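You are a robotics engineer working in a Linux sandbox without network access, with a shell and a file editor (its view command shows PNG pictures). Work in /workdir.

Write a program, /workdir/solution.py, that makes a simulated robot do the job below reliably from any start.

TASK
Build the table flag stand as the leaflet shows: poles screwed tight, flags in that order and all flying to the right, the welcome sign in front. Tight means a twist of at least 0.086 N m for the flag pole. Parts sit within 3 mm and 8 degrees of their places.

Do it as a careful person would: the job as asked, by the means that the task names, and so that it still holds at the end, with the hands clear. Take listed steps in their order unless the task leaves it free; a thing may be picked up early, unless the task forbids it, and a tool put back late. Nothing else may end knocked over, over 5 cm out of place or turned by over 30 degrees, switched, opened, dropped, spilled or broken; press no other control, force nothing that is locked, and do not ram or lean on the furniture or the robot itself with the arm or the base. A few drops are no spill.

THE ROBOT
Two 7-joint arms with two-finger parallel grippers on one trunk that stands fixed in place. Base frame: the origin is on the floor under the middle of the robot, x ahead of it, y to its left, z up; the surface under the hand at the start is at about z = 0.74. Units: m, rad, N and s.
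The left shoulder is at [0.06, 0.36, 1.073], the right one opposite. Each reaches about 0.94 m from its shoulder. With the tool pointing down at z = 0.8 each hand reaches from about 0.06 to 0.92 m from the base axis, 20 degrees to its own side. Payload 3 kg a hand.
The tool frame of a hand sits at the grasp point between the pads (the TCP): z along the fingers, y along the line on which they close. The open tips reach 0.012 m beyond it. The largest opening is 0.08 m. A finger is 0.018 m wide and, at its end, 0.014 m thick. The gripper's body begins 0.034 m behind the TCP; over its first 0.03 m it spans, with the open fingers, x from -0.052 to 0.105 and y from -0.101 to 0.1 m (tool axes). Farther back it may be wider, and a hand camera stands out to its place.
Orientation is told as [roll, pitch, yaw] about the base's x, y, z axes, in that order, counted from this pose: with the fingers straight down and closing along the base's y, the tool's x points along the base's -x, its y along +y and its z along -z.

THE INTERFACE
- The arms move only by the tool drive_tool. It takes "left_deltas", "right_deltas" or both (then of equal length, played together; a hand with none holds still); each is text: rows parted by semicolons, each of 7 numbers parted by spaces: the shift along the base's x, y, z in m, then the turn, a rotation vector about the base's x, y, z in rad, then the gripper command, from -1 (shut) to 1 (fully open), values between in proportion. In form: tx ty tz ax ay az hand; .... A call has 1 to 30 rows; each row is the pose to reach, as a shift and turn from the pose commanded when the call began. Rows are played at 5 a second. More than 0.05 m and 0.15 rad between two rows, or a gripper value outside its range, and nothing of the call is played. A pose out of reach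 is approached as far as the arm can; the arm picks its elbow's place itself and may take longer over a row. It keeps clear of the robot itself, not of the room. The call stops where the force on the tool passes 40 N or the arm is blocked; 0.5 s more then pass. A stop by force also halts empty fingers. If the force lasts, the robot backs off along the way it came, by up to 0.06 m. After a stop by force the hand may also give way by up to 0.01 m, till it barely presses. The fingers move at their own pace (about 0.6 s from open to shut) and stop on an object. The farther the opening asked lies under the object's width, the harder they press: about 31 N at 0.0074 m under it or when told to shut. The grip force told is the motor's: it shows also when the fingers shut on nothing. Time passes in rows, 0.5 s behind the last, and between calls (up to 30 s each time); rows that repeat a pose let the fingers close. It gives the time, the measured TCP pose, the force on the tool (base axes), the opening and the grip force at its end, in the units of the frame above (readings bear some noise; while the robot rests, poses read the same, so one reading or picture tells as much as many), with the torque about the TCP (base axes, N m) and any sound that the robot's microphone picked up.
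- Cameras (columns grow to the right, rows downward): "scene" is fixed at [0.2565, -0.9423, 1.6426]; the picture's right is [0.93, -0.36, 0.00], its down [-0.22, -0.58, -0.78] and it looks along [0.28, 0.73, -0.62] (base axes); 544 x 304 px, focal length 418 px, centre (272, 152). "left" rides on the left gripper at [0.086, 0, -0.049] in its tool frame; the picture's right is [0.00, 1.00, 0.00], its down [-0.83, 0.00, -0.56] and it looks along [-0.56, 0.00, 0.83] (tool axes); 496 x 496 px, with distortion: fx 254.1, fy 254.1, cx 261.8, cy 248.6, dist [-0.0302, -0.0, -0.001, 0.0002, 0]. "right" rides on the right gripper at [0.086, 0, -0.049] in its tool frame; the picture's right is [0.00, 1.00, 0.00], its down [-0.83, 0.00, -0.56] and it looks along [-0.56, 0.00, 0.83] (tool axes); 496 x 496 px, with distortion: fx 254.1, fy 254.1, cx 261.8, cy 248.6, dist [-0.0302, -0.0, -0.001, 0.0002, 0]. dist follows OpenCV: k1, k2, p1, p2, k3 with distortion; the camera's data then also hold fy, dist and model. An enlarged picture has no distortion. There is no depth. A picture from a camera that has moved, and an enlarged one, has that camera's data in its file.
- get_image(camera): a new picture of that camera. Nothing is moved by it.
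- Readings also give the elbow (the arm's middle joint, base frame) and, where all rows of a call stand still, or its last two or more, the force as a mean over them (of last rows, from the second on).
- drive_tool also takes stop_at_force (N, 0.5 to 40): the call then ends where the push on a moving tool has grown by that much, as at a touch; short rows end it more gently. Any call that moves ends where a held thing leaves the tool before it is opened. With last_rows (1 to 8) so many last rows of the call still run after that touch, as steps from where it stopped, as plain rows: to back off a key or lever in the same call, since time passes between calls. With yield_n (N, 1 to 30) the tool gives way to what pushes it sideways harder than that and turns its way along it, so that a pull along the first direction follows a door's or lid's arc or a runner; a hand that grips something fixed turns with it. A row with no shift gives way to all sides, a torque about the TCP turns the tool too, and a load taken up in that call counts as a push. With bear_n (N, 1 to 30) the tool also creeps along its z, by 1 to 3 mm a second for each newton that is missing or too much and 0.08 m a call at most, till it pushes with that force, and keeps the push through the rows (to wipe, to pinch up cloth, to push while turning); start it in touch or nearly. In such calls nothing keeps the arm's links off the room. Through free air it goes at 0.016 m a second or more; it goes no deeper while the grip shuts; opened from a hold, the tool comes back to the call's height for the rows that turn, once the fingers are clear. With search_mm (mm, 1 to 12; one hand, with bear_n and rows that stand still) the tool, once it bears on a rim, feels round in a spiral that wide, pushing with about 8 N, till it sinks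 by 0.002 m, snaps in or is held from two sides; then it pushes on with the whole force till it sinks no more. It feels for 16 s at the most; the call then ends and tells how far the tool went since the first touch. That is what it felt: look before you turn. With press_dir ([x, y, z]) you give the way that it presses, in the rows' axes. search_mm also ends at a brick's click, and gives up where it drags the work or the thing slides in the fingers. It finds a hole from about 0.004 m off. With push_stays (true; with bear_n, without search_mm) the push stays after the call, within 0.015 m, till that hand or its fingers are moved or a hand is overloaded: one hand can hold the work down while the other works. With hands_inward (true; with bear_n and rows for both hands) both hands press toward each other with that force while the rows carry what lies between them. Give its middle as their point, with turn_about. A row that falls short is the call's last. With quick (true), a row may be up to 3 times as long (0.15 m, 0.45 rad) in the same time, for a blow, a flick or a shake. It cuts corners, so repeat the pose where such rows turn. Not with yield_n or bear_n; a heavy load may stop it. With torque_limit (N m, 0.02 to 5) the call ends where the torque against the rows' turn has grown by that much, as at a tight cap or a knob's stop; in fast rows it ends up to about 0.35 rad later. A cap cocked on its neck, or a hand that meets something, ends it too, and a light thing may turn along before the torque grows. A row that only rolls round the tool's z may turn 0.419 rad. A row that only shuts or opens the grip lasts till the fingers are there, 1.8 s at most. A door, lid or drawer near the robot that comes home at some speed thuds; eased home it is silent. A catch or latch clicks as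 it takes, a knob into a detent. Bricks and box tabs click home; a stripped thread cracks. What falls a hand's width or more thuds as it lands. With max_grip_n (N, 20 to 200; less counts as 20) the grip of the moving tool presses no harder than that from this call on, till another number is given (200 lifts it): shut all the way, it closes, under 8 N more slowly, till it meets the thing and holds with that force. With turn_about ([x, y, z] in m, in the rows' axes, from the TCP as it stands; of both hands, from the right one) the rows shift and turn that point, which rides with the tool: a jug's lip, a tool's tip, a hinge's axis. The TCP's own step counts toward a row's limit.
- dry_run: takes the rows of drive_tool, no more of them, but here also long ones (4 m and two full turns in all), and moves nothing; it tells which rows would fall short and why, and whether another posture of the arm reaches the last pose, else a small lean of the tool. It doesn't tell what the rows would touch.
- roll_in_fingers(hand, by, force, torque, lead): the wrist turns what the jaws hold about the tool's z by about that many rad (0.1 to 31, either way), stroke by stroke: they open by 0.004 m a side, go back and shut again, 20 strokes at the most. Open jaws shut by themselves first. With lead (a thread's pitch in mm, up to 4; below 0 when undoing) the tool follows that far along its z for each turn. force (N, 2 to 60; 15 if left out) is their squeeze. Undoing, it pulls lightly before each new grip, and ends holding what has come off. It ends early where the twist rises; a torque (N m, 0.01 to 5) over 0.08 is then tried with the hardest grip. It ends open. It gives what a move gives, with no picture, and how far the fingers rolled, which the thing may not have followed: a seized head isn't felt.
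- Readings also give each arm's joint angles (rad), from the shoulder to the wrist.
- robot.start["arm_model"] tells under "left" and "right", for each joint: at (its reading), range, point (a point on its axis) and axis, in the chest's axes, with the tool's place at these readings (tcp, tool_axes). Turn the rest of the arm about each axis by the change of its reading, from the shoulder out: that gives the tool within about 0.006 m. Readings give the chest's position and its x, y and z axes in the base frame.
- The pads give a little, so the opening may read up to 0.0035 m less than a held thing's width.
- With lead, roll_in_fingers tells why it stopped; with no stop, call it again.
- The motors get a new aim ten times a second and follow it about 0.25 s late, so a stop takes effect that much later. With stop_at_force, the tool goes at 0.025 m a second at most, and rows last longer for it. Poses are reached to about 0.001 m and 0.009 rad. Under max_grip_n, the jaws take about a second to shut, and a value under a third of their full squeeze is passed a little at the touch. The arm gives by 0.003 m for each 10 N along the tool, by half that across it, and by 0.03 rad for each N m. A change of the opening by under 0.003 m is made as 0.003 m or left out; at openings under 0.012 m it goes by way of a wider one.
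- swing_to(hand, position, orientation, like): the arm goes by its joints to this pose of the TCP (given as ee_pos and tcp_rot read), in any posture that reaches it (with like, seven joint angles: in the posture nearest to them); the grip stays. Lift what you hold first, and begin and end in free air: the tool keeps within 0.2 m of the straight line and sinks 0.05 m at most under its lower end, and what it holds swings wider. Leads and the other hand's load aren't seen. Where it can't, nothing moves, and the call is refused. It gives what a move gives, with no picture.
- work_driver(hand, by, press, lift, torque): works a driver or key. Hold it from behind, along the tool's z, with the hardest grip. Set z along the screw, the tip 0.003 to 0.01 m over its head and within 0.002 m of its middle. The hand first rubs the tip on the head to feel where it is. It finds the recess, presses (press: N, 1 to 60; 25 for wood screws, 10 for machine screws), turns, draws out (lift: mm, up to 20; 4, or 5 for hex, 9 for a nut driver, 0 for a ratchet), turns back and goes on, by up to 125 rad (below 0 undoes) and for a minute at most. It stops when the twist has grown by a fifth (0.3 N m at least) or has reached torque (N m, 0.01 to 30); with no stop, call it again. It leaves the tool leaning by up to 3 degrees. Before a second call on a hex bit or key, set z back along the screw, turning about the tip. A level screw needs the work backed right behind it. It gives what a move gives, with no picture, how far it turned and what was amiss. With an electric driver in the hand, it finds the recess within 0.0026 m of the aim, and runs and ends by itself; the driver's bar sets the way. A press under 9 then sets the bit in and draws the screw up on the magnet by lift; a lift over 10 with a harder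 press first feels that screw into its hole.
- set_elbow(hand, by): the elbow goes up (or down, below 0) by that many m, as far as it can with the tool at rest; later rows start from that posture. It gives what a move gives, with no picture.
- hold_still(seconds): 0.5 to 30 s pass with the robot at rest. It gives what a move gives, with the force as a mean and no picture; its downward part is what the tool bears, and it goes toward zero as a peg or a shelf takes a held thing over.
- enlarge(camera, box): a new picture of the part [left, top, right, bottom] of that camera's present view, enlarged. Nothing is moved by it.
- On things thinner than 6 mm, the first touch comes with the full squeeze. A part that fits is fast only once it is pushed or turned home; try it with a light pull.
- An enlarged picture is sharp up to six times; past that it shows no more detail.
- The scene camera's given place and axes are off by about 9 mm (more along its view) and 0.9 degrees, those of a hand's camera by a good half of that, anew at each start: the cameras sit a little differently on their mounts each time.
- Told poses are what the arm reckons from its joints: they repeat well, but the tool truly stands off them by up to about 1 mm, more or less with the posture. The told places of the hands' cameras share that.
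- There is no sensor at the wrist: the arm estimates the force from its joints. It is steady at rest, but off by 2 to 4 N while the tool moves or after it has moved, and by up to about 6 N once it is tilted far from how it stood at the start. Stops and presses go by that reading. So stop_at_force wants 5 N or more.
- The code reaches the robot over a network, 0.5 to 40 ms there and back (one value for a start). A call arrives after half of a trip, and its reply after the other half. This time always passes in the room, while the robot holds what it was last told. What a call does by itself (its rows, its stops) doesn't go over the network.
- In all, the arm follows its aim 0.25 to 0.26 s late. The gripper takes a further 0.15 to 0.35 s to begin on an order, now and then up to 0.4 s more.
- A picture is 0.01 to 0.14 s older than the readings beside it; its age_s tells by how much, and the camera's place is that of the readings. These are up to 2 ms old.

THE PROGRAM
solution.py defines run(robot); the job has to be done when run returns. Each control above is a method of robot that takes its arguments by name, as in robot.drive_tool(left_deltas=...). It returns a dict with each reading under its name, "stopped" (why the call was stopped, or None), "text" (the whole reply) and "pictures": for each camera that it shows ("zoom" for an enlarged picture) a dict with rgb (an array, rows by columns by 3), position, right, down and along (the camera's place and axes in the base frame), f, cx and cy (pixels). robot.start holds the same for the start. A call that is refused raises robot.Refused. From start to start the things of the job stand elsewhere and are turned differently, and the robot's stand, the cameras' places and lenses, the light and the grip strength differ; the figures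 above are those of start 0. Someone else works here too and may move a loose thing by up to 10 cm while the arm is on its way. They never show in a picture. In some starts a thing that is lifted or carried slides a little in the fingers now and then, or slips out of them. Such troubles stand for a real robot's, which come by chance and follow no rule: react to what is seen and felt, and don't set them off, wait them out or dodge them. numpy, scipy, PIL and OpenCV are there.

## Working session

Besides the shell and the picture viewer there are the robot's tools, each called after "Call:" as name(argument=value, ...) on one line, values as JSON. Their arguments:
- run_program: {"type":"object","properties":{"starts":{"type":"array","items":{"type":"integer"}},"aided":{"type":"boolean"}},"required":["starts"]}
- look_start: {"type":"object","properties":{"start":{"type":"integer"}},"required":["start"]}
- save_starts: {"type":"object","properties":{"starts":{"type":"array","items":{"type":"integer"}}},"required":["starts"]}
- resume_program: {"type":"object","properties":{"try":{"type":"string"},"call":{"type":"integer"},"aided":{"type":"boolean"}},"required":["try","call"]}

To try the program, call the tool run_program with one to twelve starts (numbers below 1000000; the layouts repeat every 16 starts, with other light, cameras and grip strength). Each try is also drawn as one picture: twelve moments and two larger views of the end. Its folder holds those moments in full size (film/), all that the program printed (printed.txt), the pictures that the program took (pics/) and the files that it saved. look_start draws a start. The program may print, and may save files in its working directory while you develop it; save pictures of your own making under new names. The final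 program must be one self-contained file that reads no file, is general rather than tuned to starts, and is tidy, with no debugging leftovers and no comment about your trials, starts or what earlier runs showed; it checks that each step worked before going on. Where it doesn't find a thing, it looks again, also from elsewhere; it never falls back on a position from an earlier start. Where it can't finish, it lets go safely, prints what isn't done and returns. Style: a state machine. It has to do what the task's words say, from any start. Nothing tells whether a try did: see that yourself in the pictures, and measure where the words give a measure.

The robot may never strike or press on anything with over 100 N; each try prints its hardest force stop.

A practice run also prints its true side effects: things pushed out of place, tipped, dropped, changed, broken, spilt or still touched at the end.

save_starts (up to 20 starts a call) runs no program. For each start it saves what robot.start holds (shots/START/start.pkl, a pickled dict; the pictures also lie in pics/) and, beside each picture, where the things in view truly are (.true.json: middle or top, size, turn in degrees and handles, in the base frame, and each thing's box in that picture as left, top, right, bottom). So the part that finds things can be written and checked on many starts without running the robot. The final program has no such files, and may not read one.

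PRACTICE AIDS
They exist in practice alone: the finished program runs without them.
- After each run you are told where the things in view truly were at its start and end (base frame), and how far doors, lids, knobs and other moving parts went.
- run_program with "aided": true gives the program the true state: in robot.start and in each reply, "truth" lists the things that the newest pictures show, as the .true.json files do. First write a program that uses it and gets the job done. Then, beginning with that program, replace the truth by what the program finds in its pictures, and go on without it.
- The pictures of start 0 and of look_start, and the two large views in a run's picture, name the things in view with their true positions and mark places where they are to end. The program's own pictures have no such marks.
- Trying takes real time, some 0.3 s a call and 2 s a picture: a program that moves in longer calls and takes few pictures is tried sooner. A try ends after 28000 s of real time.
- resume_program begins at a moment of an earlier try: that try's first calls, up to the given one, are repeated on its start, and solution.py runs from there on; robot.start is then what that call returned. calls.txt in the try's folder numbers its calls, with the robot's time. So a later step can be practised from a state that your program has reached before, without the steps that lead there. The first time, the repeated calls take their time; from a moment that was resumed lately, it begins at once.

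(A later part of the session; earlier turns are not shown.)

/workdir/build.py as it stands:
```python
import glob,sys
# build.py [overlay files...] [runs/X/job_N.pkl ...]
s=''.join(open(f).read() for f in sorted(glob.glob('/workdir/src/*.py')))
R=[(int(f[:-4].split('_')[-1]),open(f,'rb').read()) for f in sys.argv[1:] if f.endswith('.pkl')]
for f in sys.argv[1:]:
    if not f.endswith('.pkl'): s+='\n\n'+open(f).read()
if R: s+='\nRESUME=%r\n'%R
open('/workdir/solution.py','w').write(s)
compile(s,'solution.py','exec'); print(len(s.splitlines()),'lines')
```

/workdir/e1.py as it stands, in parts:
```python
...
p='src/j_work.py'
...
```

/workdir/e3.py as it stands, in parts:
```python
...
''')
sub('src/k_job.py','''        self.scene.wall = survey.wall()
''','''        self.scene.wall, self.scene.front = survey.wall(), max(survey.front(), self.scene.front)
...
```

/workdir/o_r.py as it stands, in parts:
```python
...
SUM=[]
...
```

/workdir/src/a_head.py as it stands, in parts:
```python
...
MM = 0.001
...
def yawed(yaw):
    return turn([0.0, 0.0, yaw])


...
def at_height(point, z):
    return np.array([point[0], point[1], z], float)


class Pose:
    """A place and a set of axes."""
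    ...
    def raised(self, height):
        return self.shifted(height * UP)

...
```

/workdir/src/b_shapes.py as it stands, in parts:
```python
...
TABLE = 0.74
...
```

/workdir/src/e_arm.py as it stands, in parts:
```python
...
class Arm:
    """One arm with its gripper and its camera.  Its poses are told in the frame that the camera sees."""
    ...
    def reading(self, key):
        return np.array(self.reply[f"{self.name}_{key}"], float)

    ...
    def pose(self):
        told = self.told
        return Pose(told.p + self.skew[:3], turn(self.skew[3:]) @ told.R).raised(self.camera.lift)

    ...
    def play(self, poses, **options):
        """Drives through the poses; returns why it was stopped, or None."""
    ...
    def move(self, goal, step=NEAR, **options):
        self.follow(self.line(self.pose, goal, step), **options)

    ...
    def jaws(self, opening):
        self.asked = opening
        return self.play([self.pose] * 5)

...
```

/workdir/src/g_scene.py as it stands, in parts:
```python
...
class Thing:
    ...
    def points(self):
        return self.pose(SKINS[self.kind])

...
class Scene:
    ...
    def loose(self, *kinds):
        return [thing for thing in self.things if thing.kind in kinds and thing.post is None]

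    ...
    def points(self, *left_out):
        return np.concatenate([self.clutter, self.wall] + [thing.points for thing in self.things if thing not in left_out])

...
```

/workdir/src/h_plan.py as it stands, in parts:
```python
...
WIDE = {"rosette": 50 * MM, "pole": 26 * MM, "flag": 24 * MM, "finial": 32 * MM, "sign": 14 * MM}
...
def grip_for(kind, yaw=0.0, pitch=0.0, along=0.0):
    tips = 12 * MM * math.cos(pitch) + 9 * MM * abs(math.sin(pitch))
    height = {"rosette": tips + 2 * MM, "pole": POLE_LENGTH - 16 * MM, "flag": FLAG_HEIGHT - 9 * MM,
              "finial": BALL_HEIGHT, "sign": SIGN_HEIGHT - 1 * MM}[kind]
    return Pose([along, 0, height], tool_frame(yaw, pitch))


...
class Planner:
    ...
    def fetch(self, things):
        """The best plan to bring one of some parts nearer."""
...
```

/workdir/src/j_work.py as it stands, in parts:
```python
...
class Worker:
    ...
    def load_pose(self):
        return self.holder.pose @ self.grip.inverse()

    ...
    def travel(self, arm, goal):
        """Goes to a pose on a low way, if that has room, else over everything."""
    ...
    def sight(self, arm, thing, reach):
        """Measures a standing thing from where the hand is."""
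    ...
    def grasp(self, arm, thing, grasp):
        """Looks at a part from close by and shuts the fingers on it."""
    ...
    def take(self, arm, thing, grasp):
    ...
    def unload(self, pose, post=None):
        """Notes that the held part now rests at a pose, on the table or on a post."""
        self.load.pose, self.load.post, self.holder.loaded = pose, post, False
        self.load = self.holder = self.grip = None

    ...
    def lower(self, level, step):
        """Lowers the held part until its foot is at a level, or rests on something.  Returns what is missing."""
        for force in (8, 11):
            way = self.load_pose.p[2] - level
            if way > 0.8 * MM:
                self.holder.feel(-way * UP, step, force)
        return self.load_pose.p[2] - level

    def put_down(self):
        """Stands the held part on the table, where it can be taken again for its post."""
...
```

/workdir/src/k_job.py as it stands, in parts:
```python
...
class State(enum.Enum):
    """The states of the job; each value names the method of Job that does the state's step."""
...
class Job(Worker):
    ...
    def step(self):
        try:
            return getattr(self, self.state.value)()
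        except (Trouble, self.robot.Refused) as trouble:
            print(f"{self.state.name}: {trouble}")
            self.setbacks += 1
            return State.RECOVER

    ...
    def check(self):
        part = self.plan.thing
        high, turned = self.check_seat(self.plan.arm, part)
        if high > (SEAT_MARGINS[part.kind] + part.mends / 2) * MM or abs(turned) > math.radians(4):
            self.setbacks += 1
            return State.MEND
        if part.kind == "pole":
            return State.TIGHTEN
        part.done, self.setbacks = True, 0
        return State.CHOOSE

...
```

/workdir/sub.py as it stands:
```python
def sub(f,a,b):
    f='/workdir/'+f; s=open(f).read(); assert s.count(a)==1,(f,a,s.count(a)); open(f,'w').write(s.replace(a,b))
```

```bash
cd /workdir; ls runs | tail -20; ls runs/046_start63/*.pkl | grep job | tail -12; python build.py o_log.py o_r.py runs/046_start63/job_551.pkl; cat o_r.py; cat lg.sh
```

```text
045_start44
045_start45
045_start46
045_start47
046_start50
046_start52
046_start54
046_start56
046_start58
046_start59
046_start60
046_start61
046_start62
046_start63
046_start64
046_start67
047_start35
047_start39
047_start45
047_start67
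runs/046_start63/job_570.pkl
runs/046_start63/job_571.pkl
runs/046_start63/job_611.pkl
runs/046_start63/job_651.pkl
runs/046_start63/job_691.pkl
runs/046_start63/job_731.pkl
runs/046_start63/job_771.pkl
runs/046_start63/job_811.pkl
runs/046_start63/job_851.pkl
runs/046_start63/job_891.pkl
runs/046_start63/job_931.pkl
runs/046_start63/job_971.pkl
2853 lines
STOP=lambda job,e: False
def truth(job,tag):
    o=job.robot._r.get_image(camera='scene'); job.robot.n+=1; T=list(o.get('truth') or [])
    for t in T:
        if t.get('tilt',0)>2: print('   T',t['name'],t['centre'],t.get('yaw'),t.get('tilt'))
def beliefs(job):
    for t in job.scene.things:
        if t.kind not in('stud','peg') and (t.doubts or not t.standing): print('   B',t.kind,t.colour or '',t.post,np.round(t.points.mean(0),3).tolist(),round(math.degrees(t.pose.yaw)),'lean',round(math.degrees(t.pose.lean)),'doubts %d'%t.doubts if t.doubts else '')
SUM=[]
_cs=Worker.check_seat
def check_seat(s,arm,part):
    h,t=_cs(s,arm,part); print('check',part.kind,part.post,round(h*1000,1),round(math.degrees(t),1)); return h,t
Worker.check_seat=check_seat
_ca=Job.calibrate_arm
def calibrate_arm(s,arm): _ca(s,arm); print('cal',arm.name,arm.camera.mend*1000,round(arm.camera.lift*1000,2))
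Job.calibrate_arm=calibrate_arm
_lo=locate
def locate(views,thing,place,known):
    p=_lo(views,thing,place,known); n=LOG[0].n
    pickle.dump(dump((views,thing,place,known)),open('loc_%03d.pkl'%n,'wb')); print('  locate',n,thing.kind,place,p and (p.p,round(math.degrees(p.lean))))
    return p
def save(s): pickle.dump(dump(s),open('job_%03d.pkl'%s.robot.n,'wb'))
def step(s):
    st=s.state; p=s.plan; t0=time.process_time()
    if st not in(State.SEARCH,State.LAY_OUT,State.CHECK) and (st is State.CHOOSE or not os.path.exists('job_%03d.pkl'%s.robot.n)): save(s)
    info=()
    if p.thing and st in(State.TAKE,State.SWING,State.PICK_UP,State.PUSH):
        g=p.thing.pose.inverse()@p.grasp
        info=(p.thing.colour or p.thing.kind,p.post,p.arm.name,'%.1f'%p.cost,g.p*1000,'tilt %.0f'%math.degrees(p.grasp.lean),p.width and 'w%.0f'%(p.width*1000) or '',p.end.p-p.grasp.p if p.end else '')
    print('== %d %s t%.0f w%.0f'%(s.robot.n,st.name,s.robot.last['clock'],time.time()-T0),*info)
    if st in(State.MEND,State.PICK_UP,State.PUSH,State.HAND_OVER,State.LAY_DOWN): SUM.append('%d %s'%(s.robot.n,st.name))
    try:
        nx=getattr(s,st.value)()
        if st is State.SURVEY: pickle.dump(dump((s.views,s.scene)),open('survey_%03d.pkl'%s.robot.n,'wb'))
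        if st is State.SEARCH: beliefs(s)
    except (Trouble,s.robot.Refused) as e:
        where=[f.name for f in traceback.extract_tb(e.__traceback__)][2:]
        print('!! %d %s: %s'%(s.robot.n,st.name,e),where); SUM.append('%d!%s %s: %s'%(s.robot.n,st.name,p.thing and p.thing.kind,'slip' if 'slipped' in str(e) else str(e)[:50]))
        print('   text:',[l for l in s.robot.last['text'].split('\n') if not l.startswith(('left_','right_','chest','clock'))],[s.robot.last[h+'_joint angles'] for h in HANDS])
        s.setbacks+=1
        if st is State.LAY_OUT: pickle.dump(dump((s.views,s.scene)),open('survey_%03d.pkl'%s.robot.n,'wb'))
        if STOP(s,e): s.state=State.RECOVER; save(s); return State.END
        return State.RECOVER
    if time.process_time()-t0>15: print('   cpu %.0f'%(time.process_time()-t0))
    return nx
Job.step=step
def main(job): job.run()
def run(robot):
    global T0; T0=time.time()
    job=begin(robot)
    try: main(job)
    except Exception: print(traceback.format_exc()); SUM.append('CRASH '+traceback.format_exc()[-300:])
    print('\n'*1+' '*2500); print('SUM',job.robot.n,sum(t.done for t in job.scene.things),'w%.0f'%(time.time()-T0),'; '.join(SUM))
#!/bin/bash
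# lg.sh run from to [width]
awk -v a=$2 -v b=$3 '/^(==|!!) [0-9]+/{n=$2} n>=a&&n<=b' runs/$1/printed.txt | grep -v '^ *$' | grep -v "^SUM\|^== .* \(RECOVER\|CHOOSE\|SURVEY\|SEARCH\)" | sed -e "s/{'stop_at_force': \([0-9]*\)}/sf\1/; s/ T\[[^]]*\]//; s/stopped in row \([0-9]*\) ([a-z]* hand): the/stop\1/; s/{'stops so far[^}]*}//" | cut -c1-${4:-170}
```

```bash
cd /workdir; cat src/h_plan.py
```

```text
# ------------------------------------------------------------------ planning
# A grip is the pose of the tool in the frame of the part that it holds.

YAWS = np.radians(np.arange(0, 360, 15))
WIDE = {"rosette": 50 * MM, "pole": 26 * MM, "flag": 24 * MM, "finial": 32 * MM, "sign": 14 * MM}
CRUISE = TABLE + 0.26       # whatever is above this height passes over everything
SHUT_TIPS = skin([brick((-9, 9), (-14, 14), (-12, 12))], 2 * MM)
EASY = 2.0                  # an effort below this leaves room to spare


def grip_for(kind, yaw=0.0, pitch=0.0, along=0.0):
    tips = 12 * MM * math.cos(pitch) + 9 * MM * abs(math.sin(pitch))
    height = {"rosette": tips + 2 * MM, "pole": POLE_LENGTH - 16 * MM, "flag": FLAG_HEIGHT - 9 * MM,
              "finial": BALL_HEIGHT, "sign": SIGN_HEIGHT - 1 * MM}[kind]
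    return Pose([along, 0, height], tool_frame(yaw, pitch))


def fitting_grips(kind):
    """The upright grips in which a part can be fitted."""
    return [grip_for(kind, yaw) for yaw in ((0,) if kind in ROUND else (0, math.pi))]


def fetching_grips(kind):
    """Grips that only serve to bring a part nearer: leaning ones, and those off the middle of a flat part."""
    pitches = np.radians([0, 15, 25, 35, 45, -15, -25])
    if kind in ROUND:
        return [grip_for(kind, 0, pitch) for pitch in pitches]
    offsets = (0, 0.03, 0.05, 0.07) if kind == "flag" else (0, 0.02, 0.04, -0.02, -0.04)
    return [grip_for(kind, *way).raised(4 * MM) for way in itertools.product((0, math.pi), pitches, offsets)]


def deepened(grip):
    """A grip on a plate at several depths, each after the effort of what it lacks; a deep one bears a slide."""
    return [(40 * (0.018 - depth), grip.raised(-depth)) for depth in MM * np.array([18, 12, 6, 0])]


def holds(kind, pose, grip):
    """The poses in which the tool can hold a part that has this pose; a round part may be turned."""
    return [spun(pose, yaw) @ grip for yaw in (YAWS if kind in ROUND else (0,))]


def overhead(arm, pose, hang):
    """Where the tool cruises above a pose, with something that hangs this far below it."""
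    return arm.pulled_in(Pose(at_height(pose.p, max(pose.p[2], CRUISE + hang)), pose.R))


def column(arm, pose, rise=0.05, hang=0.06):
    """Some of the poses on the way down to a pose, whose last part is plumb."""
    low = pose.raised(rise)
    way = overhead(arm, low, hang).p - low.p
    return [pose, pose.raised(rise / 2), low] + [low.shifted(share * way) for share in (0.2, 0.45, 0.7)]


def cheapest(rated, nothing=(math.inf, None)):
    return min(rated, key=lambda item: item[0], default=nothing)


def easiest(arm, poses, opening, points, rise=0.05):
    """Of some poses of the tool, the one that is easiest to come down to, after its effort."""
    return cheapest((effort(arm, column(arm, pose, rise), opening, points), pose) for pose in poses if arm.slack(pose) > 0)


def withdrawn(pose, distance):
    """A leaning tool's pose, drawn back on the level."""
    return pose.shifted(-distance * unit(at_height(pose.R[:, 2], 0)))


def pushing(flag_pose, axes, lever_arm, gap):
    """The pose in which the tips of shut fingers leave a gap to the back of a flag's panel, at its top."""
    tips = SHUT_TIPS @ axes.T @ flag_pose.R
    height = -9 * MM - tips[:, 2].min()
    return Pose(flag_pose([lever_arm, gap - tips[tips[:, 2] + height < 2 * MM, 1].min(), FLAG_HEIGHT + height]), axes)


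def backed(pose, distance):
    """A tool's pose, drawn back along its fingers."""
    return pose @ Pose([0, 0, -distance])


# The flags leave no room for an upright hand over the slot.  So the sign goes into the slot's mouth
# leaning to the front, and the finger that it then rests on raises it until it drops in.
SIGN_LEAN = math.radians(44)
LEANING_SIGN = Pose([0, 1.6 * MM, -1.5 * MM], turn([SIGN_LEAN, 0, 0]))


def righting(slot, grip):
    """The poses in which the front one of the open fingers raises the leaning sign."""
    tip = np.array([0, -math.copysign(WIDE["sign"] / 2, grip.R[1, 1]), 12 * MM])
    poses = []
    for share in np.linspace(0, 1, 19):
        sign = slot @ Pose(LEANING_SIGN.p * (1, 1 - share, 1), turn([(1 - share) * SIGN_LEAN, 0, 0]))
        axes = slot.R @ turn([SIGN_LEAN + share * math.radians(9), 0, 0]) @ grip.R
        poses.append(Pose(sign([grip.p[0], -1.5 * MM, (23 + 5 * math.sqrt(share)) * MM]) - axes @ tip, axes))
    return poses


# A part that has fallen over is pinched wherever there is room.  Mostly the other hand then has to take it over.
PINCH_ROOM = 10 * MM        # by how much the fingers open wider than the part
HEAVINESS = {"pole": 25.0, "sign": 10.0}    # the effort for each metre that a part's middle lies beside its grip
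SHUT_FINGERS = skin(box_pieces(finger_boxes(0.0)), 3 * MM)
FINE_SKINS = {kind: skin(SHAPES[kind], 2.5 * MM) for kind in STEPS}


def pinches(thing):
    """Where a part can be pinched: a point, the line on which the fingers close, and its width there (mm)."""
    _, through, along = np.eye(3)
    if thing.kind == "flag":
        return ([((0, 0, z), through, 11.3) for z in (9, 28, 47)] + [((x, 0, 28), along, 56) for x in (0, 5)]
                + [((x, 0, z), through, 1.4) for x, z in ((30, 8), (55, 8), (30, 48), (55, 48), *itertools.product((77, 86), (8, 28, 48)))])
    if thing.kind == "sign":
        return [((x, 0, z), line, width) for x in (-48, -25, 0, 25, 48)
                for z, line, width in ((7, through, 3), (18, along, 36), (29, through, 3))]
    rings = {"rosette": [(5, 34)], "finial": [(1.5, 13.2), (22.8, 16)],
             "pole": [(15, 16), (45, 11.8), (60, 11.8), (75, 11.8), (90, 11.8), (105, 11.8), (169, 5.6)]}
    level = math.atan2(thing.pose.R[2, 1], thing.pose.R[2, 0])
    return [((0, 0, z), yawed(level + angle) @ through, width)
            for z, width in rings[thing.kind] for angle in (0, 0.3, -0.3, 0.8, -0.8, 1.57)]


def pinching_grips(thing, points):
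    """Grips on a part as it lies, as deep as the points round it allow, each with the part's width and the depth it lacks."""
    down, points = -thing.pose.R[2], points[np.linalg.norm(points - thing.points.mean(0), axis=1) < 0.17]
    for (point, line, width), angle in itertools.product(pinches(thing), np.radians([0, 12, -12, 25, -25, 38, -38, 50, -50])):
        along = turn(angle * line) @ unit(down - (down @ line) * line + 1e-9)
        if along @ down < 0.55:
            continue
        for lack in MM * np.array([0, 3, 6, 8] + [10.5] * (thing.kind == "sign")):
            grip = backed(Pose(MM * np.array(point), np.c_[np.cross(line, along), line, along]), lack)
            if box_gap(thing.pose @ backed(grip, 1.5 * MM), finger_boxes(width * MM + PINCH_ROOM), points) > 0.5 * MM:
                if box_gap(grip, finger_boxes((width + 1.6) * MM), FINE_SKINS[thing.kind], -1) > 0:
                    yield from ((spun(grip, yaw), width * MM, lack) for yaw in (0, math.pi))
                break


def lever(kind, pose, grip):
    """The effort of holding a part in a pose against its weight."""
    return HEAVINESS.get(kind, 3.0) * flat_distance(pose(probes(kind)[0]), pose(grip.p))


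def stands(grip):
    """Whether a part can be stood on the table in this grip."""
    return grip.R[2, 2] < -0.67 and box_gap(grip, hand_boxes(0.03), floor=0.0) > 0.8 * MM


def plumb(grip):
    """Whether a part can be fitted in this grip."""
    return grip.R[2, 2] < -0.99 and np.linalg.norm(grip.p[:2]) < 5 * MM


def taking_grips(kind, grip, width, room):
    """The grips in which a second hand can take over a part with so much room to spare, after their effort."""
    hand, rated = grip(skin(box_pieces(hand_boxes(width + PINCH_ROOM)) + box_pieces(finger_boxes(width)))), []
    for take, rise in itertools.product(fitting_grips(kind) + fetching_grips(kind), (0, 6 * MM * (kind == "finial"))):
        for pose in holds(kind, ORIGIN, backed(take, rise)):
            if -0.87 < pose.R[:, 2] @ grip.R[:, 2] < 0.65:
                gap = min(box_gap(backed(pose, back), hand_boxes(WIDE[kind]), hand, -1) for back in (0, 0.02, 0.05))
                if gap > room:
                    rated.append((2 * math.exp(-gap / 0.008) + 0.7 * (not plumb(take)) + pose.lean / 2 + 10 * abs(take.p[0]), pose))
    return sorted(rated, key=lambda item: item[0])


def flattened(thing):
    """A fallen part's pose, turned about its middle until it lies flat."""
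    up, middle = thing.pose.R[2], probes(thing.kind)[0]
    flat = unit(up * ((1, 1, 0) if thing.kind in ROUND else (0, 1, 0)) + 1e-9)
    axis = np.cross(flat, up)
    return thing.pose @ Pose(middle, turn(axis * math.atan2(np.linalg.norm(axis), flat @ up) / (np.linalg.norm(axis) + 1e-9))) @ Pose(-middle)


def footprint_depth(corners, points):
    """How far points lie inside the outline that some corners have, seen from above."""
    return -(np.c_[points[:, :2], np.ones(len(points))] @ ConvexHull(corners[:, :2]).equations.T).max(1)


def approach(arm, pose):
    """Some of the poses on the way to a pose, whose last part is along the fingers."""
    return [backed(pose, back) for back in (1.5 * MM, 0.015, 0.035)] + column(arm, backed(pose, 0.06), 0.0)[2:]


def push_starts(thing, ahead):
    """Poses in which shut fingers can begin to push a fallen part along, the plainest first.

    They stand just behind it, or just over the middle of a plate that lies flat, to drag it by its face.
    """
    middle, aside = thing.points.mean(0), np.cross(UP, ahead)
    leans = [np.zeros(3)] + [lean * yawed(heading) @ ahead for lean in (0.4, 0.75) for heading in YAWS[::3]]
    for lean, yaw in itertools.product(leans, YAWS[::6]):
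        axes = turn(lean) @ tool_frame(math.atan2(ahead[1], ahead[0]) + yaw)
        fingers = SHUT_FINGERS @ axes.T
        for offset, height in itertools.product(MM * np.array([0, 8, -8]), TABLE + MM * np.array([1, 17.5, 31.5, 45])):
            lane = thing.points[(np.abs((thing.points - middle) @ aside - offset) < 8 * MM) & (thing.points[:, 2] > height + MM)]
            if len(lane):
                level = height - fingers[:, 2].min()
                reach = (fingers[fingers[:, 2] + level < lane[:, 2].max() + 3 * MM] @ ahead).max()
                back = ((lane - middle) @ ahead).min() - reach - 5 * MM
                yield Pose(at_height(middle + offset * aside + back * ahead, level), axes)
        if thing.kind not in ROUND and abs(thing.pose.R[2, 1]) > 0.95:
            tips = fingers[fingers[:, 2] < fingers[:, 2].min() + MM].mean(0)
            yield Pose(thing.pose(thing.shape[-1].mean(0)) + 4 * MM * UP - tips, axes)


def meetings(giver, grip, take):
    """Poses of a part between the arms in which the two hands that hold it lean toward each other."""
    axis = np.cross(grip.R[:, 2], take.R[:, 2])
    axis, angle = unit(axis), math.acos(grip.R[:, 2] @ take.R[:, 2])
    for z, x, y, share, heading in itertools.product((0.89, 0.98), (0.45, 0.52, 0.4, 0.6), (0, 0.12, -0.12),
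                                                     (0.5, 0.75), (1.57, 1.1, 2.0)):
        down, ahead = turn(share * angle * axis) @ grip.R[:, 2], yawed(-giver.side * heading)[:, 0]
        axes = np.c_[np.cross(ahead, -UP), ahead, -UP] @ np.array([axis, np.cross(down, axis), down])
        yield Pose([x, y, z], axes) @ Pose(-(grip.p + take.p) / 2)


# How a part is to be taken.  It goes to its post, or only nearer if that is None;
# swing tells how far a flag has to be pushed round on its peg first.  For a fallen part,
# width tells how wide it is at the grasp, or end where the tool is to push it to.
Plan = collections.namedtuple("Plan", "cost arm thing grasp post swing width end", defaults=[None] * 7)
NO_PLAN = Plan(math.inf)


class Planner:
    def __init__(self, scene, arms):
        self.scene, self.arms = scene, arms

    def grasp(self, arm, thing, grip, points):
        """The easiest pose of the tool for taking a part, after its effort."""
        poses = holds(thing.kind, thing.pose, grip)
        for other in self.scene.fallen():       # it must not get between the fingers
            poses = [pose for pose in poses if box_gap(pose, finger_boxes(0.0), other.points) > MM]
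        return easiest(arm, poses, WIDE[thing.kind], points if thing.kind in ROUND else np.r_[points, thing.points])

    def delivery(self, arm, kind, grip, post, part=None):
        """The easiest pose of the tool with a part just over its seat, after its effort."""
        if kind == "sign":
            points = self.scene.points_later(part)
            leaning, poses = self.scene.slot @ LEANING_SIGN @ grip, righting(self.scene.slot, grip)
            cost = max(effort(arm, [leaning] + column(arm, backed(leaning, 0.06)), 3 * MM, points),
                       effort(arm, poses[::6] + column(arm, backed(poses[-1], 0.06)), WIDE[kind], points))
            return cost / 3, leaning
        points = self.scene.points(part, *self.scene.on_post(post))
        poses = holds(kind, self.scene.seat(kind, post).raised(3 * MM), grip)
        return easiest(arm, poses, WIDE[kind], points, ENTRIES[kind] - SEATS[kind] + 20 * MM)

    def carry(self, arm, thing, grip, goal):
        """A way to a pose on which a held part, which could fall, stays as low as the things near it allow; None if it has no room."""
        points, track = self.scene.points(thing), arm.line(arm.pose, goal, 0.025)
        near = KDTree([pose.p[:2] for pose in [arm.pose] + track]).query(points[:, :2])[0] < 0.12 + abs(grip.p[0])
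        hang = max(pose.p[2] - (pose @ grip.inverse())(SKINS[thing.kind])[:, 2].min() for pose in track)
        lowest = max(points[near, 2].max(initial=TABLE) + hang + 0.025, arm.pose.p[2], goal.p[2])
        for level in np.arange(lowest, CRUISE + hang, 0.04):
            first, last = (arm.pulled_in(Pose(at_height(pose.p, level), pose.R)) for pose in (arm.pose, goal))
            across = arm.line(first, last, 0.025)
            if effort(arm, across[1:-1:2] or across, arm.opening, points) < 1.5 * EASY:
                return arm.line(arm.pose, first, 0.025) + across + arm.line(last, goal, 0.025)
        return None

    def direct(self, things, post):
        """The best plan to take one of some like parts straight to a post."""
        plans, kind = [], things[0].kind
        for arm, grip in itertools.product(self.arms, fitting_grips(kind)):
            delivery = self.delivery(arm, kind, grip, post, things[0] if len(things) == 1 else None)[0]
            for thing in things if delivery < math.inf else ():
                cost, grasp = self.grasp(arm, thing, grip, self.scene.points(thing))
                # Parts far to the right go first, while there are posts that the right arm reaches.
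                first = 4 * (thing.pose.p[1] - min(other.pose.p[1] for other in things)) if kind != "pole" else 0.0
                plans.append(Plan(cost + delivery + min(first, 1.5), arm, thing, grasp, post))
        return cheapest(plans, NO_PLAN)

    def swings(self, thing):
        """The angles by which a flag in the rack can be swung toward the robot without striking anything."""
< truncated lines 272-276 >
...np.linalg.norm(points - thing.pose.p, axis=1) < 0.13]
        free = []
        for swing in wrap(rack.pose.yaw - thing.pose.yaw - np.radians([20, 35, 50, 62, 74])):
            own = spun(thing.pose, swing).inverse()(points)
            if np.linalg.norm(own - np.clip(own, (0, 0, 0), (0.085, 0, FLAG_HEIGHT)), axis=1).min(initial=1) < 7 * MM:
                break
            free += [swing] if swing < -0.2 else []
        return free

    def fetch(self, things):
        """The best plan to bring one of some parts nearer."""
        plans = []
        for thing in things:
            points = self.scene.points(thing)
            for swing in [0.0] + self.swings(thing):
                swung, ways = Thing(thing.kind, spun(thing.pose, swing)), []
                for arm, grip in itertools.product(self.arms, fetching_grips(thing.kind)):
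                    for lack, grip in deepened(grip) if thing.kind == "flag" and grip.p[0] else [(0.0, grip)]:
                        cost, grasp = self.grasp(arm, swung, grip, points)
                        ways.append(Plan(cost + lack + 15 * abs(grip.p[0]) + 0.7 * bool(swing), arm, thing, grasp, None, swing))
                plans.append(cheapest(ways))
        for plan in sorted((plan for plan in plans if plan.cost < math.inf), key=lambda it: it.cost):
            if not plan.swing or self.swing_stroke(plan.thing, plan.swing)[0] < math.inf:
                return plan
        return NO_PLAN

    def next_move(self, things, post):
        """A plan that brings one of some standing parts to a post, or else nearer to it."""
        plan = self.direct(things, post) if things else NO_PLAN
        if plan.cost > 2 * EASY:
            fetch = self.fetch([thing for thing in things if not thing.fetched])
            if fetch.cost + 1.0 < plan.cost:
                return fetch
        return plan

    def post_for(self, arm, thing, grip):
        """A post that a held part can go to now, or None."""
        posts = self.scene.posts_for(thing) if thing.kind == self.scene.step and plumb(grip) else []
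        return next((post for post in posts if self.delivery(arm, thing.kind, grip, post, thing)[0] < 2 * EASY), None)

    def rescue(self, thing, others=None):
        """The best plan to pick up a part that has fallen over."""
        others, plans = self.scene.points(thing) if others is None else others, []
        points = np.r_[others, thing.points]
        for (grip, width, lack), arm in itertools.product(pinching_grips(thing, others), self.arms):
            grasp, weight = thing.pose @ grip, lever(thing.kind, thing.pose, grip)
            poses = approach(arm, grasp)
            cost = effort(arm, poses, width + PINCH_ROOM, points) if weight < 1.5 else math.inf
            if cost < math.inf:
                cost = max(cost, effort(arm, column(arm, poses[0])[1:], width, others))
                plans.append(Plan(cost + weight + 40 * lack + (not stands(grip)), arm, thing, grasp, width=width))
        for plan in sorted((plan for plan in plans if plan.cost < math.inf), key=lambda it: it.cost)[:40]:
            grip = thing.pose.inverse() @ plan.grasp
            if stands(grip) or taking_grips(thing.kind, grip, plan.width, 4 * MM):
                return plan
        return NO_PLAN

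    def push_goals(self, thing, flat):
        """Where a fallen part can be pushed to on a straight way, the roomiest and nearest places first."""
        scene, corners, rated = self.scene, flat.corners, []
        props = [other for other in scene.things if footprint_depth(np.r_[corners, thing.corners], other.points).max() > -2 * MM]
        others, walls, level = scene.points(thing), scene.points(*props), corners[:, 2].min()
        walls = walls[(walls[:, 2] > level + 4 * MM) & (walls[:, 2] < level + 0.05)]
        length_axis = flat.pose.R[:, 2 if thing.kind in ROUND else 0]
        for heading, length in itertools.product(YAWS, (0.03, 0.06, 0.09, 0.12, 0.15)):
            shift = length * yawed(heading) @ unit(at_height(length_axis, 0))
            midway, there = (scene.laid(thing.kind, flat.pose.shifted(share * shift)) for share in (0.5, 1))
            middle, above = there.points.mean(0), others[others[:, 2] > there.corners[:, 2].min() + 4 * MM]
            if (middle[0] > scene.front + 0.07 and abs(middle[1]) < 0.5 and max(midway.top, there.top) < flat.top + MM
                    and footprint_depth(np.r_[corners, corners + shift], walls).max() < MM
                    and footprint_depth(there.corners, above).max() < 0):
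                room = np.linalg.norm(above[:, :2] - middle[:2], axis=1) + ramp(above[:, 2] - middle[2], 0.04, 0.0) * 0.04
                rated.append((8 * length + 15 * max(middle[0] - 0.68, 0) - 40 * min(room.min(), 0.11), there))
        return sorted(rated, key=lambda item: item[0])

    def push(self, thing):
        """The best plan to push a fallen part to where it can be picked up."""
        others, flat = self.scene.points(thing), self.scene.laid(thing.kind, flattened(thing))
        points, plans = np.r_[others, thing.points], []
        for rating, there in self.push_goals(thing, flat)[:24]:
            way, ways = at_height(there.pose.p - flat.pose.p, 0), []
            for start in push_starts(thing, unit(way)):
                if box_gap(backed(start, 1.5 * MM), hand_boxes(0.0), points[np.linalg.norm(points - start.p, axis=1) < 0.17]) > MM:
                    end = start.shifted(way + 5 * MM * unit(way))
                    course = [start.shifted(share * way) for share in np.linspace(0.15, 0.85, 6)]
                    ways += [(cost + effort(arm, approach(arm, start), 0.0, points), arm, thing, start, end) for arm in self.arms
                             if (cost := effort(arm, course + approach(arm, end), 0.0, others)) < math.inf]
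                if sum(it[0] < math.inf for it in ways) > 8:
                    break
            if (best := cheapest(ways))[0] < math.inf:
                cost = best[0] / 2 + rating / 2 + min(self.rescue(there, others).cost, 10.0)
                plans.append(Plan(cost, *best[1:4], end=best[4]))
            if len(plans) > 3:
                break
        return cheapest(plans, NO_PLAN)

    def hand_over(self, giver, taker, thing, grip):
        """The pose in which a held part is offered to the other hand, and that hand's grip."""
        points, width, kind = self.scene.points(thing), giver.opening, thing.kind
        hand, room = skin(box_pieces(hand_boxes(width)), 10 * MM), KDTree(points)
        best = math.inf, None, None
        for rating, take in taking_grips(kind, grip, width, MM)[:6]:
            for rank, pose in enumerate(meetings(giver, grip, take)):
                offer, grasp, own = pose @ grip, pose @ take, pose(SKINS[kind])
                cost = rating + 0.01 * rank + lever(kind, pose, take) / 2
                if cost + 1.2 > best[0] or own[:, 2].min() < TABLE + 0.03 or room.query(own)[0].min() < 0.03:
                    continue
                cost += effort(giver, column(giver, offer) + [backed(offer, 0.08), backed(offer, 0.15)], width, points)
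                if cost < best[0]:
                    cost += effort(taker, [grasp @ Pose([0, y, -0.06]) for y in (-0.025, 0.025)]
                                   + column(taker, backed(grasp, 0.15)), WIDE[kind], np.r_[points, offer(hand)])
                    best = cheapest([best, (cost + effort(taker, [grasp], WIDE[kind], points) / 4, pose, take)])
        if best[0] == math.inf:
            raise Trouble(f"the {kind} can't be handed over")
        return best[1:]

    def hemmed_in(self):
        """The parts that the erected poles and their flags would keep the arms from."""
        def blocked(thing):
            grips = fitting_grips("finial") if thing.kind == "finial" else fetching_grips("sign")
            points = self.scene.points_later(thing)
            return all(self.grasp(arm, thing, grip, points)[0] > EASY for arm in self.arms for grip in grips)

        return [thing for thing in self.scene.at_hand("finial", "sign") if not thing.fetched and blocked(thing)]

    def free_spots(self, thing):
        """Places on the bare table between the arms, the best first."""
        points = np.concatenate([self.scene.points(thing), self.scene.points_later(thing)])[:, :2]
        spots = [np.array([x, y, TABLE]) for x in np.arange(0.35, 0.72, 0.03) for y in np.arange(-0.3, 0.40, 0.03)]
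        rooms = [np.linalg.norm(points - spot[:2], axis=1).min() for spot in spots]
        order = np.argsort([abs(spot[1]) + max(0.5 * (spot[0] - 0.42), 2.5 * (0.42 - spot[0])) - 3 * min(room, 0.08)
                            for spot, room in zip(spots, rooms)])
        return [spots[k] for k in order if rooms[k] > 0.04]

    def put_down(self, arm, thing, grip):
        """The pose in which a held part is best left on the table, to go on from there with ease."""
        kind, now = thing.kind, self.scene.points(thing)
        then = self.scene.points_later(thing) if kind in ("finial", "sign") else now
        takers = [(taker, taking) for taker in self.arms for taking in fitting_grips(kind)]
        if kind not in ROUND:
            post = self.scene.posts_for(thing)[0]
            takers = [way for way in takers if self.delivery(way[0], kind, way[1], post, thing)[0] < 1.5 * EASY]
        best = math.inf, None
        for spot in self.free_spots(thing)[:60]:
            poses = [spun(Pose(spot), yaw) for yaw in YAWS]
            rated = [(easiest(arm, [pose @ grip], WIDE[kind], now)[0], pose) for pose in poses]
            for cost, pose in sorted(rated, key=lambda item: item[0])[:1 if kind in ROUND else 8]:
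                there = Thing(kind, pose)
                inland = there.points[:, 0].min() - self.scene.front
                if cost < best[0] and KDTree(now).query(there.points)[0].min() > 0.02 and inland > 0.025:
                    onward = [self.grasp(taker, there, taking, then)[0] for taker, taking in takers]
                    cost = max(cost - 0.5, (max if kind in ROUND else min)(onward, default=9))
                    best = cheapest([best, (cost + ramp(inland, 0.065, 0.025), pose)])
            if best[0] < EASY:
                break
        if best[1] is None:
            raise Trouble(f"there is no room to put a {kind} down")
        return best[1]

    def lay_down(self, arm, thing, grip):
        """A pose of the upright tool just over the table, where there is room for the held part to fall over."""
        points = self.scene.points(thing)
        for spot in self.free_spots(thing):
            poses = [Pose(spot + 0.02 * UP, tool_frame(yaw)) for yaw in YAWS]
            poses = [pose for pose in poses if (own := (pose @ grip.inverse())(SKINS[thing.kind]))[:, 0].min() > self.scene.front + 0.04
                     and KDTree(points[:, :2]).query(own[:, :2])[0].min() > 0.025]
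            cost, pose = easiest(arm, poses, arm.opening + 2 * PINCH_ROOM, points)
            if cost < 1.5 * EASY:
                return pose
        raise Trouble(f"there is no room to lay a {thing.kind} down")

    def swing_stroke(self, flag, swing):
        """The arm that pushes a flag round on its peg and its poses, after their effort; the tool straightens on the way."""
        points, starts, rated = self.scene.points(flag), [], []
        for arm, yaw, pitch, lever_arm in itertools.product(self.arms, np.radians(np.arange(0, 360, 7.5)),
                                                            np.radians([0, 15, 25, 35, -15, -22, -28, -35]), (0.06, 0.072)):
            start = pushing(flag.pose, tool_frame(yaw, pitch), lever_arm, 5 * MM)
            starts.append((easiest(arm, [start], 0.0, np.r_[points, flag.points])[0], arm, start, yaw, pitch, lever_arm))
        for cost, arm, start, yaw, pitch, lever_arm in sorted(starts, key=lambda item: item[0])[:40]:
            for straightening in (0.0, 0.5, 0.8) if cost < math.inf else ():
                poses = [pushing(spun(flag.pose, share * swing), tool_frame(yaw, pitch * (1 - share * straightening)), lever_arm, 0.0)
                         for share in np.linspace(0, 1, 13)]
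                rated.append((cost + effort(arm, poses[4:12:4] + column(arm, poses[-1]), 0.0, points), arm, [start] + poses))
        return cheapest(rated, (math.inf, None, None))

    def viewpoint(self, part):
        """An arm, and a pose from which it can look at a mounted part."""
        points, rated = self.scene.points(), []
        for arm, grip in itertools.product(self.arms, fitting_grips(part.kind)):
            if part.kind == "sign":
                poses = [backed(self.scene.slot @ LEANING_SIGN @ grip, 0.06)]
            else:
                poses = holds(part.kind, self.scene.seat(part.kind, part.post).raised(0.065), grip)
            rated.append((*easiest(arm, poses, WIDE[part.kind], points, 0.0), arm))
        cost, pose, arm = cheapest(rated)
        if cost == math.inf:
            raise Trouble(f"no arm can look at the {part.kind}")
        return arm, pose

    def regrasp(self, part):
        """An arm, and the pose in which it can take hold of a mounted part; a flag is taken by its panel."""
        points, seat, rated = self.scene.points(*self.scene.on_post(part.post)), self.scene.seat(part.kind, part.post), []
        for arm, grip in itertools.product(self.arms, fitting_grips(part.kind)):
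            if part.kind == "flag":
                grip = grip.shifted([0.05, 0, 11 * MM])
                cost = effort(arm, column(arm, part.pose @ grip) + [seat @ grip], WIDE["flag"], self.scene.points(part))
                rated.append((cost, part.pose @ grip, arm))
            else:
                rated.append((*self.grasp(arm, part, grip, points), arm))
        cost, pose, arm = cheapest(rated)
        if cost == math.inf:
            raise Trouble(f"no arm can take hold of the {part.kind}")
        return arm, pose

    def wrench_strokes(self, pole):
        """Arms and their tightening strokes, the easiest first.

        The tool leans far enough for its body to pass the pole's tip, with its camera below or above.
        """
        point, points = pole.pose.p + (SHOULDER_HEIGHT - 12 * MM) * UP, self.scene.points(pole)
        rated = []
        for arm, side, (yaw, pitch) in itertools.product(self.arms, np.radians(np.arange(-130, 131, 10)), ((0, -1.1), (math.pi, 1.35))):
            stroke = [Pose(point, tool_frame(arm.azimuth(point) + side + yaw - angle, pitch)) for angle in np.arange(0, 0.41, 0.05)]
            if max(arm.wrung(pose, math.pi) for pose in stroke[::4]) < 2.7:
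                cost = effort(arm, stroke[::4] + column(arm, withdrawn(stroke[0], 0.06)), 30 * MM, points)
                cost += 5 * ramp(max(map(arm.forearm_roll, stroke[::4])), 2.4, 3.0) + 0.2 * abs(side)
                rated.append((cost + 0.5 * min(flat_distance(arm.pose.p, point), 0.3), arm, stroke))
        return [(arm, stroke) for cost, arm, stroke in sorted(rated, key=lambda item: item[0]) if cost < math.inf]
```

Call:
resume_program(try="046_start63", call=551)

```text
start 63: the program ran to its end; ended at 2084 s after 320 calls; force stops 0; side effects: none; picture: runs/048_start63/film.png
truly, at the start (base frame, m): weighted flag base middle [0.565, -0.05, 0.764], turned -90.0 degrees; rosette middle [0.461, 0.186, 0.744], turned 135.0 degrees; table flag middle [0.822, -0.296, 0.784], turned -87.0 degrees; ball finial middle [0.648, 0.051, 0.755], turned 39.0 degrees; rosette middle [0.435, -0.058, 0.744], turned -156.0 degrees; table flag middle [0.782, -0.298, 0.784], turned -87.0 degrees; ball finial middle [0.659, -0.445, 0.755], turned 19.0 degrees; rosette middle [0.679, 0.103, 0.744], turned 169.0 degrees; table flag middle [0.742, -0.3, 0.784], turned -87.0 degrees; ball finial middle [0.409, -0.229, 0.755], turned 109.0 degrees; rosette middle [0.678, -0.111, 0.744], turned -81.0 degrees; table flag middle [0.702, -0.302, 0.784], turned -87.0 degrees; ball finial middle [0.653, -0.063, 0.755], turned -80.0 degrees; welcome sign middle [0.657, -0.31, 0.764], turned -87.0 degrees; flag pole middle [0.617, 0.294, 0.839], turned 95.0 degrees; flag pole middle [0.687, 0.299, 0.839], turned 95.0 degrees
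truly, at the end (base frame, m): weighted flag base middle [0.565, -0.05, 0.764], turned -90.0 degrees; rosette middle [0.573, 0.0, 0.774], turned 119.0 degrees; table flag middle [0.57, 0.06, 0.921], turned -93.0 degrees; ball finial middle [0.573, 0.099, 0.967], turned -32.0 degrees; rosette middle [0.573, -0.201, 0.774], turned -66.0 degrees; table flag middle [0.572, -0.04, 0.921], turned -91.0 degrees; ball finial middle [0.573, -0.1, 0.967], turned 32.0 degrees; rosette middle [0.573, 0.1, 0.774], turned 153.0 degrees; table flag middle [0.573, -0.14, 0.921], turned -90.0 degrees; ball finial middle [0.573, -0.2, 0.967], turned 141.0 degrees; rosette middle [0.573, -0.1, 0.774], turned 157.0 degrees; table flag middle [0.573, -0.24, 0.922], turned -90.0 degrees; ball finial middle [0.573, -0.001, 0.967], turned -142.0 degrees; welcome sign middle [0.535, -0.049, 0.778], turned -90.0 degrees; flag pole middle [0.573, -0.2, 0.871], turned 19.0 degrees; flag pole middle [0.573, -0.1, 0.871], turned 114.0 degrees
                                                                                                                                                                                                                                                                                                                                                                                                                                                                                                                                                                                                                                                                                                                                                                                                                                                                                                                                                                                                                                                                                                                                                                                                                                                                                                                                                                                                                       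                                                                                                                                                                                                                                                                                                                                                                                                                                                                                                                                                                                                                                                                                                                                                                                                                                                                                                                                                                                                                                                                                                                      
SUM 871 17 w1109 551 PUSH; 604 PICK_UP; 614 HAND_OVER
```

```bash
cd /workdir; ls runs/048_start63 | grep -v "^fit_\|^job_" | head -20; ./lg.sh 048_start63 551 640 200 | head -60; grep "^check" runs/048_start63/printed.txt; grep -h "^check flag" runs/046_*/printed.txt | awk '{print $5}' | sort -n | tr '\n' ' '
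```

```text
calls.txt
film
film.png
loc_604.pkl
pics
printed.txt
solution.py
survey_592.pkl
== 551 PUSH t1519 w7 yellow None right 4.0 [51.08 20.51 26.61] tilt 23  [-0.01  0.06  0.  ]
  #560 drive r n5 sf9 p[697.9, -204.9, 768.6] F[-0.1, -0.2, 0.9] op0.0 g20  
  #561 drive r n6 sf7 p[696.1, -204.7, 763.4] F[0.1, 0.1, 0.2] op0.0 g20  
  #562 drive r n8 sf7 p[696.5, -204.9, 760.3] F[0.1, -1.7, 2.7] op0.0 g20 stop8 force on the tool changed 
  #563 drive r n20 {'bear_n': 6} p[683.2, -141.6, 760.0] F[1.4, -3.0, 5.1] op0.0 g20  
  fit_604_0 q1.00 d[-0.09 -1.32 -0.97] r[-28.  -3.  18.]
  fit_604_1 q0.85 d[ 0.08 -0.27 -0.69] r[28.  4. 21.]
  fit_604_2 q1.00 d[ 0.   -0.01 -0.  ] r[-0. -0.  0.]
  fit_604_3 q0.85 d[-0.   -0.01  0.  ] r[0. 0. 0.]
  locate 604 flag [ 0.73 -0.15  0.74] (array([ 0.74, -0.17,  0.75]), 90)
   B flag yellow None [0.693, -0.15, 0.743] 104 lean 90 
== 604 PICK_UP t1602 w117 yellow None right 3.8 [-2.14  7.71 28.  ] tilt 12 w56 
  fit_607_4 q1.00 d[-0.26 -0.09  0.35] r[ 0.  0. -1.]
  #609 drive r n5 sf9 p[738.8, -142.7, 759.7] F[0.0, -0.7, 1.8] op66.3 g0  
  #610 drive r n9 sf7 p[737.2, -143.3, 754.0] F[-0.8, -0.6, 2.0] op66.3 g0 stop9 force on the tool changed 
== 614 HAND_OVER t1624 w150
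  fit_623_5 q0.94 d[0.9  0.91 1.41] r[2. 1. 4.]
  #626 drive l n5 sf9 p[443.4, 152.5, 900.1] F[-3.7, 4.2, 1.5] op24.1 g0  
  #627 drive l n6 sf7 p[441.9, 149.5, 897.3] F[-4.1, 3.2, 1.3] op24.1 g0  
  #630 drive r n9 sf12 p[446.4, 67.2, 912.9] F[-1.4, 0.1, -0.2] op65.7 g0  
== 631 PUT_DOWN t1664 w267
  fit_636_6 q0.88 d[ 1.83 -1.1  -0.5 ] r[  0. -35.  13.]
  #638 drive l n22 sf8 p[397.7, 114.3, 796.6] F[-1.6, 3.2, -2.1] op0.9 g25  
  #639 drive l n1 sf8 p[397.6, 114.1, 794.6] F[-1.8, 2.7, -2.9] op0.9 g25  
  #640 drive l n5 sf8 p[397.3, 114.8, 793.4] F[-2.9, 2.3, -0.6] op0.9 g25 stop5 force on the tool changed  
  #641 drive l n4 sf11 p[398.2, 114.4, 792.7] F[-1.4, 1.1, 7.2] op1.1 g25  
  fit_647_7 q0.93 d[-1.91  0.88  0.09] r[  1.  -0. -12.]
  fit_647_8 q0.66 d[-2.84  0.73  0.05] r[ 0. -0. 37.]
  fit_647_9 q0.40 d[-2.86  1.02  0.02] r[  0.  -0. -12.]
  fit_647_10 q0.47 d[-2.74  0.67  0.02] r[ 2. -0. 59.]
  fit_647_11 q0.35 d[-2.78  1.22  0.02] r[  1.  -0. -40.]
  fit_647_12 q0.39 d[-2.41  0.41  0.04] r[ 1. -0. 97.]
  fit_647_13 q0.31 d[-2.66  1.37  0.02] r[  1.  -0. -53.]
  fit_647_14 q0.29 d[-2.1   0.19  0.05] r[  0.  -0. 123.]
  fit_647_15 q0.28 d[-2.56  1.5   0.02] r[  1.  -0. -77.]
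  fit_647_16 q0.28 d[-2.01  0.07  0.05] r[  0.  -0. 155.]
  fit_647_17 q0.27 d[-2.37  1.67  0.03] r[  1.  -0. -66.]
  fit_647_18 q0.28 d[-1.96 -0.05  0.05] r[ -0.  -0. 172.]
  fit_647_19 q0.26 d[-2.27  1.79  0.03] r[   1.   -0. -100.]
check flag 1 -0.3 -0.3
check flag 0 0.2 -3.7
check finial 3 0.2 0.0
check finial 2 0.5 0.0
check finial 1 -0.2 0.0
check finial 0 0.1 0.0
check sign 4 -3.2 -0.1
check flag 3 0.1 0.1
check flag 2 0.5 -0.3
check flag 1 0.1 -1.2
check flag 0 0.1 -3.1
-15.7 -7.9 -1.1 -1.0 -1.0 -0.9 -0.9 -0.8 -0.6 -0.5 -0.5 -0.5 -0.5 -0.5 -0.4 -0.4 -0.3 -0.3 -0.2 -0.2 -0.2 -0.2 -0.2 -0.2 -0.2 -0.2 -0.2 -0.1 -0.1 -0.1 -0.1 -0.1 -0.1 -0.1 -0.0 -0.0 -0.0 -0.0 0.0 0.0 0.0 0.0 0.1 0.1 0.1 0.1 0.1 0.1 0.1 0.1 0.1 0.1 0.1 0.1 0.1 0.1 0.1 0.1 0.2 0.2 0.2 0.2 0.2 0.3 0.3 0.3 0.3 0.3 0.3 0.3 0.3 0.4 0.4 0.5 0.5 0.6 0.7 0.7 0.7 0.7 0.8 0.8 0.8 0.9 0.9 0.9 1.1 1.1 1.1 1.3 1.3 1.8 1.8 
```

View /workdir/runs/048_start63/film.png

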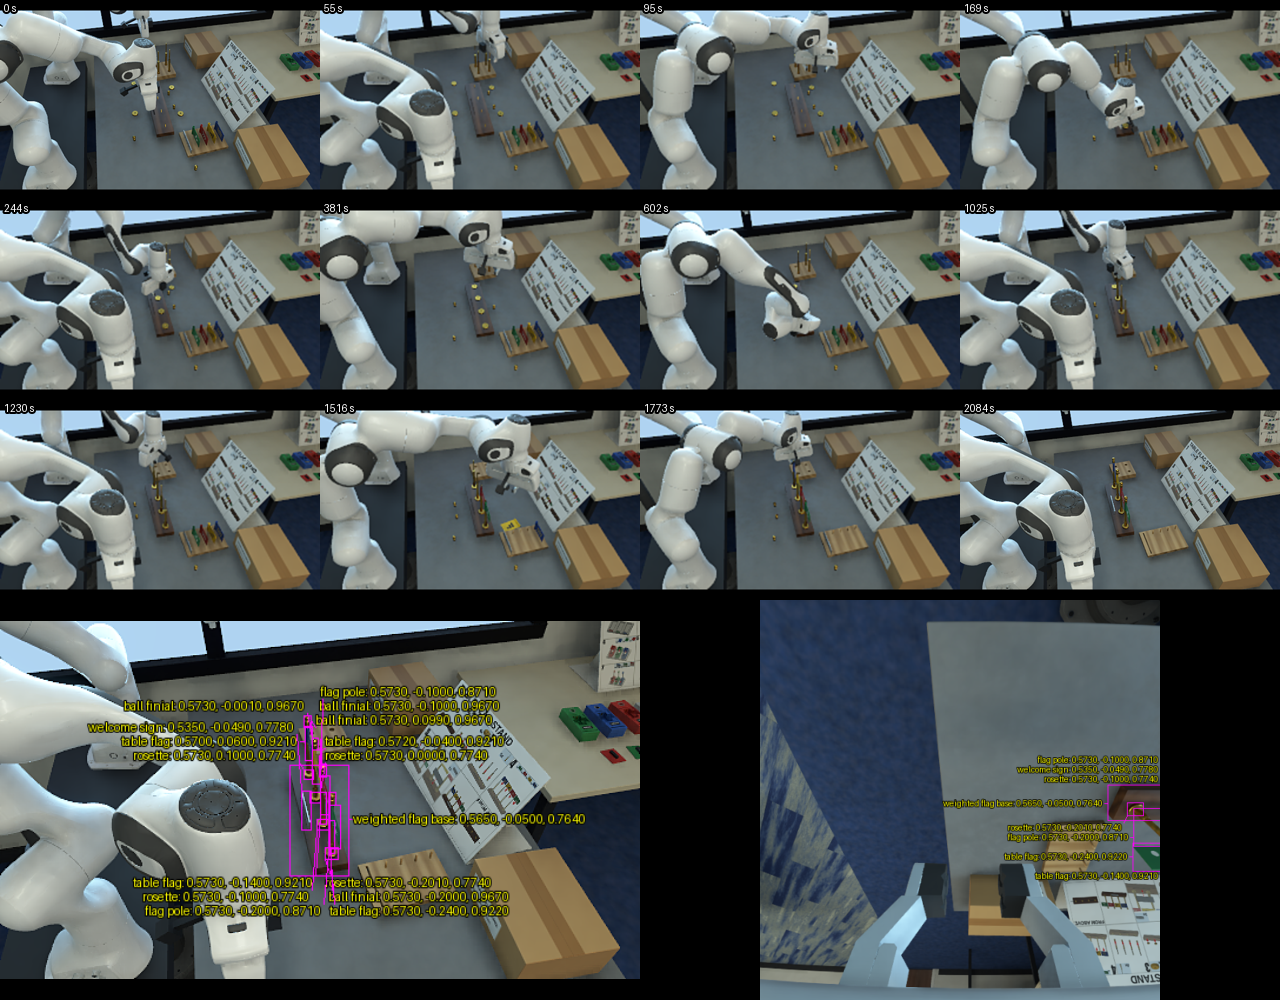

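```bash
cd /workdir; cat sub.py; python - <<'E'
from sub import sub
sub('src/k_job.py','abs(turned) > math.radians(4):','abs(turned) > math.radians(2.5 + part.mends):')
E
cat > o_z.py <<'E'
def main(job):
    while job.state is not State.CHOOSE: job.state=job.step()
    sign=job.scene.loose('sign')[0]; rng=np.random.default_rng(int(abs(sign.pose.p[1])*1e4))
    plan=job.planner.fetch([sign]); job.take(plan.arm,sign,plan.grasp); arm=plan.arm
    over=job.planner.put_down(arm,sign,job.grip).raised(0.035); job.travel(arm,over@job.grip)
    for k in range(20):
        new=k<15; push=[0,1.5,-1.5][k%3] if new else [1.5,-1.5][k%2]
        if job.lower(TABLE+5*MM,2*MM)<2*MM: job.lower(TABLE-1.5*MM,Arm.CREEP)
        job.unload(Pose(at_height(job.load_pose.p,TABLE),yawed(job.load_pose.yaw)))
        if push: arm.play([arm.pose@Pose([0,push*MM,0])]*3)
        print('trial',k,new,push,round(math.degrees(arm.pose.lean)),arm.reading('contact_force'))
        held=arm.opening
        if new: arm.jaws(held+3.3*MM); arm.jaws(0.0)
        for s in (1,2): arm.jaws(held+3.3*MM*s)
        arm.jaws(WIDE['sign'])
        arm.move(arm.pose.raised(0.055),10*MM)
        try: job.sight(arm,sign,8*MM)
        except Trouble: SUM.append('toppled in trial %d push %s'%(k,push)); return
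        opts=[g for g in (grip_for('sign',y,p).raised(4*MM) for y in (0,math.pi) for p in np.radians([15,25,-15,-25])) if job.planner.grasp(arm,sign,g,job.scene.points(sign))[0]<4 and (sign.pose@g).R[:,1]@arm.pose.R[:,1]>0]
        g=opts[rng.integers(len(opts))]; job.take(arm,sign,sign.pose@g)
    SUM.append('no topple')
E
python build.py o_log.py o_r.py o_z.py
```

```text
def sub(f,a,b):
    f='/workdir/'+f; s=open(f).read(); assert s.count(a)==1,(f,a,s.count(a)); open(f,'w').write(s.replace(a,b))
2874 lines
```

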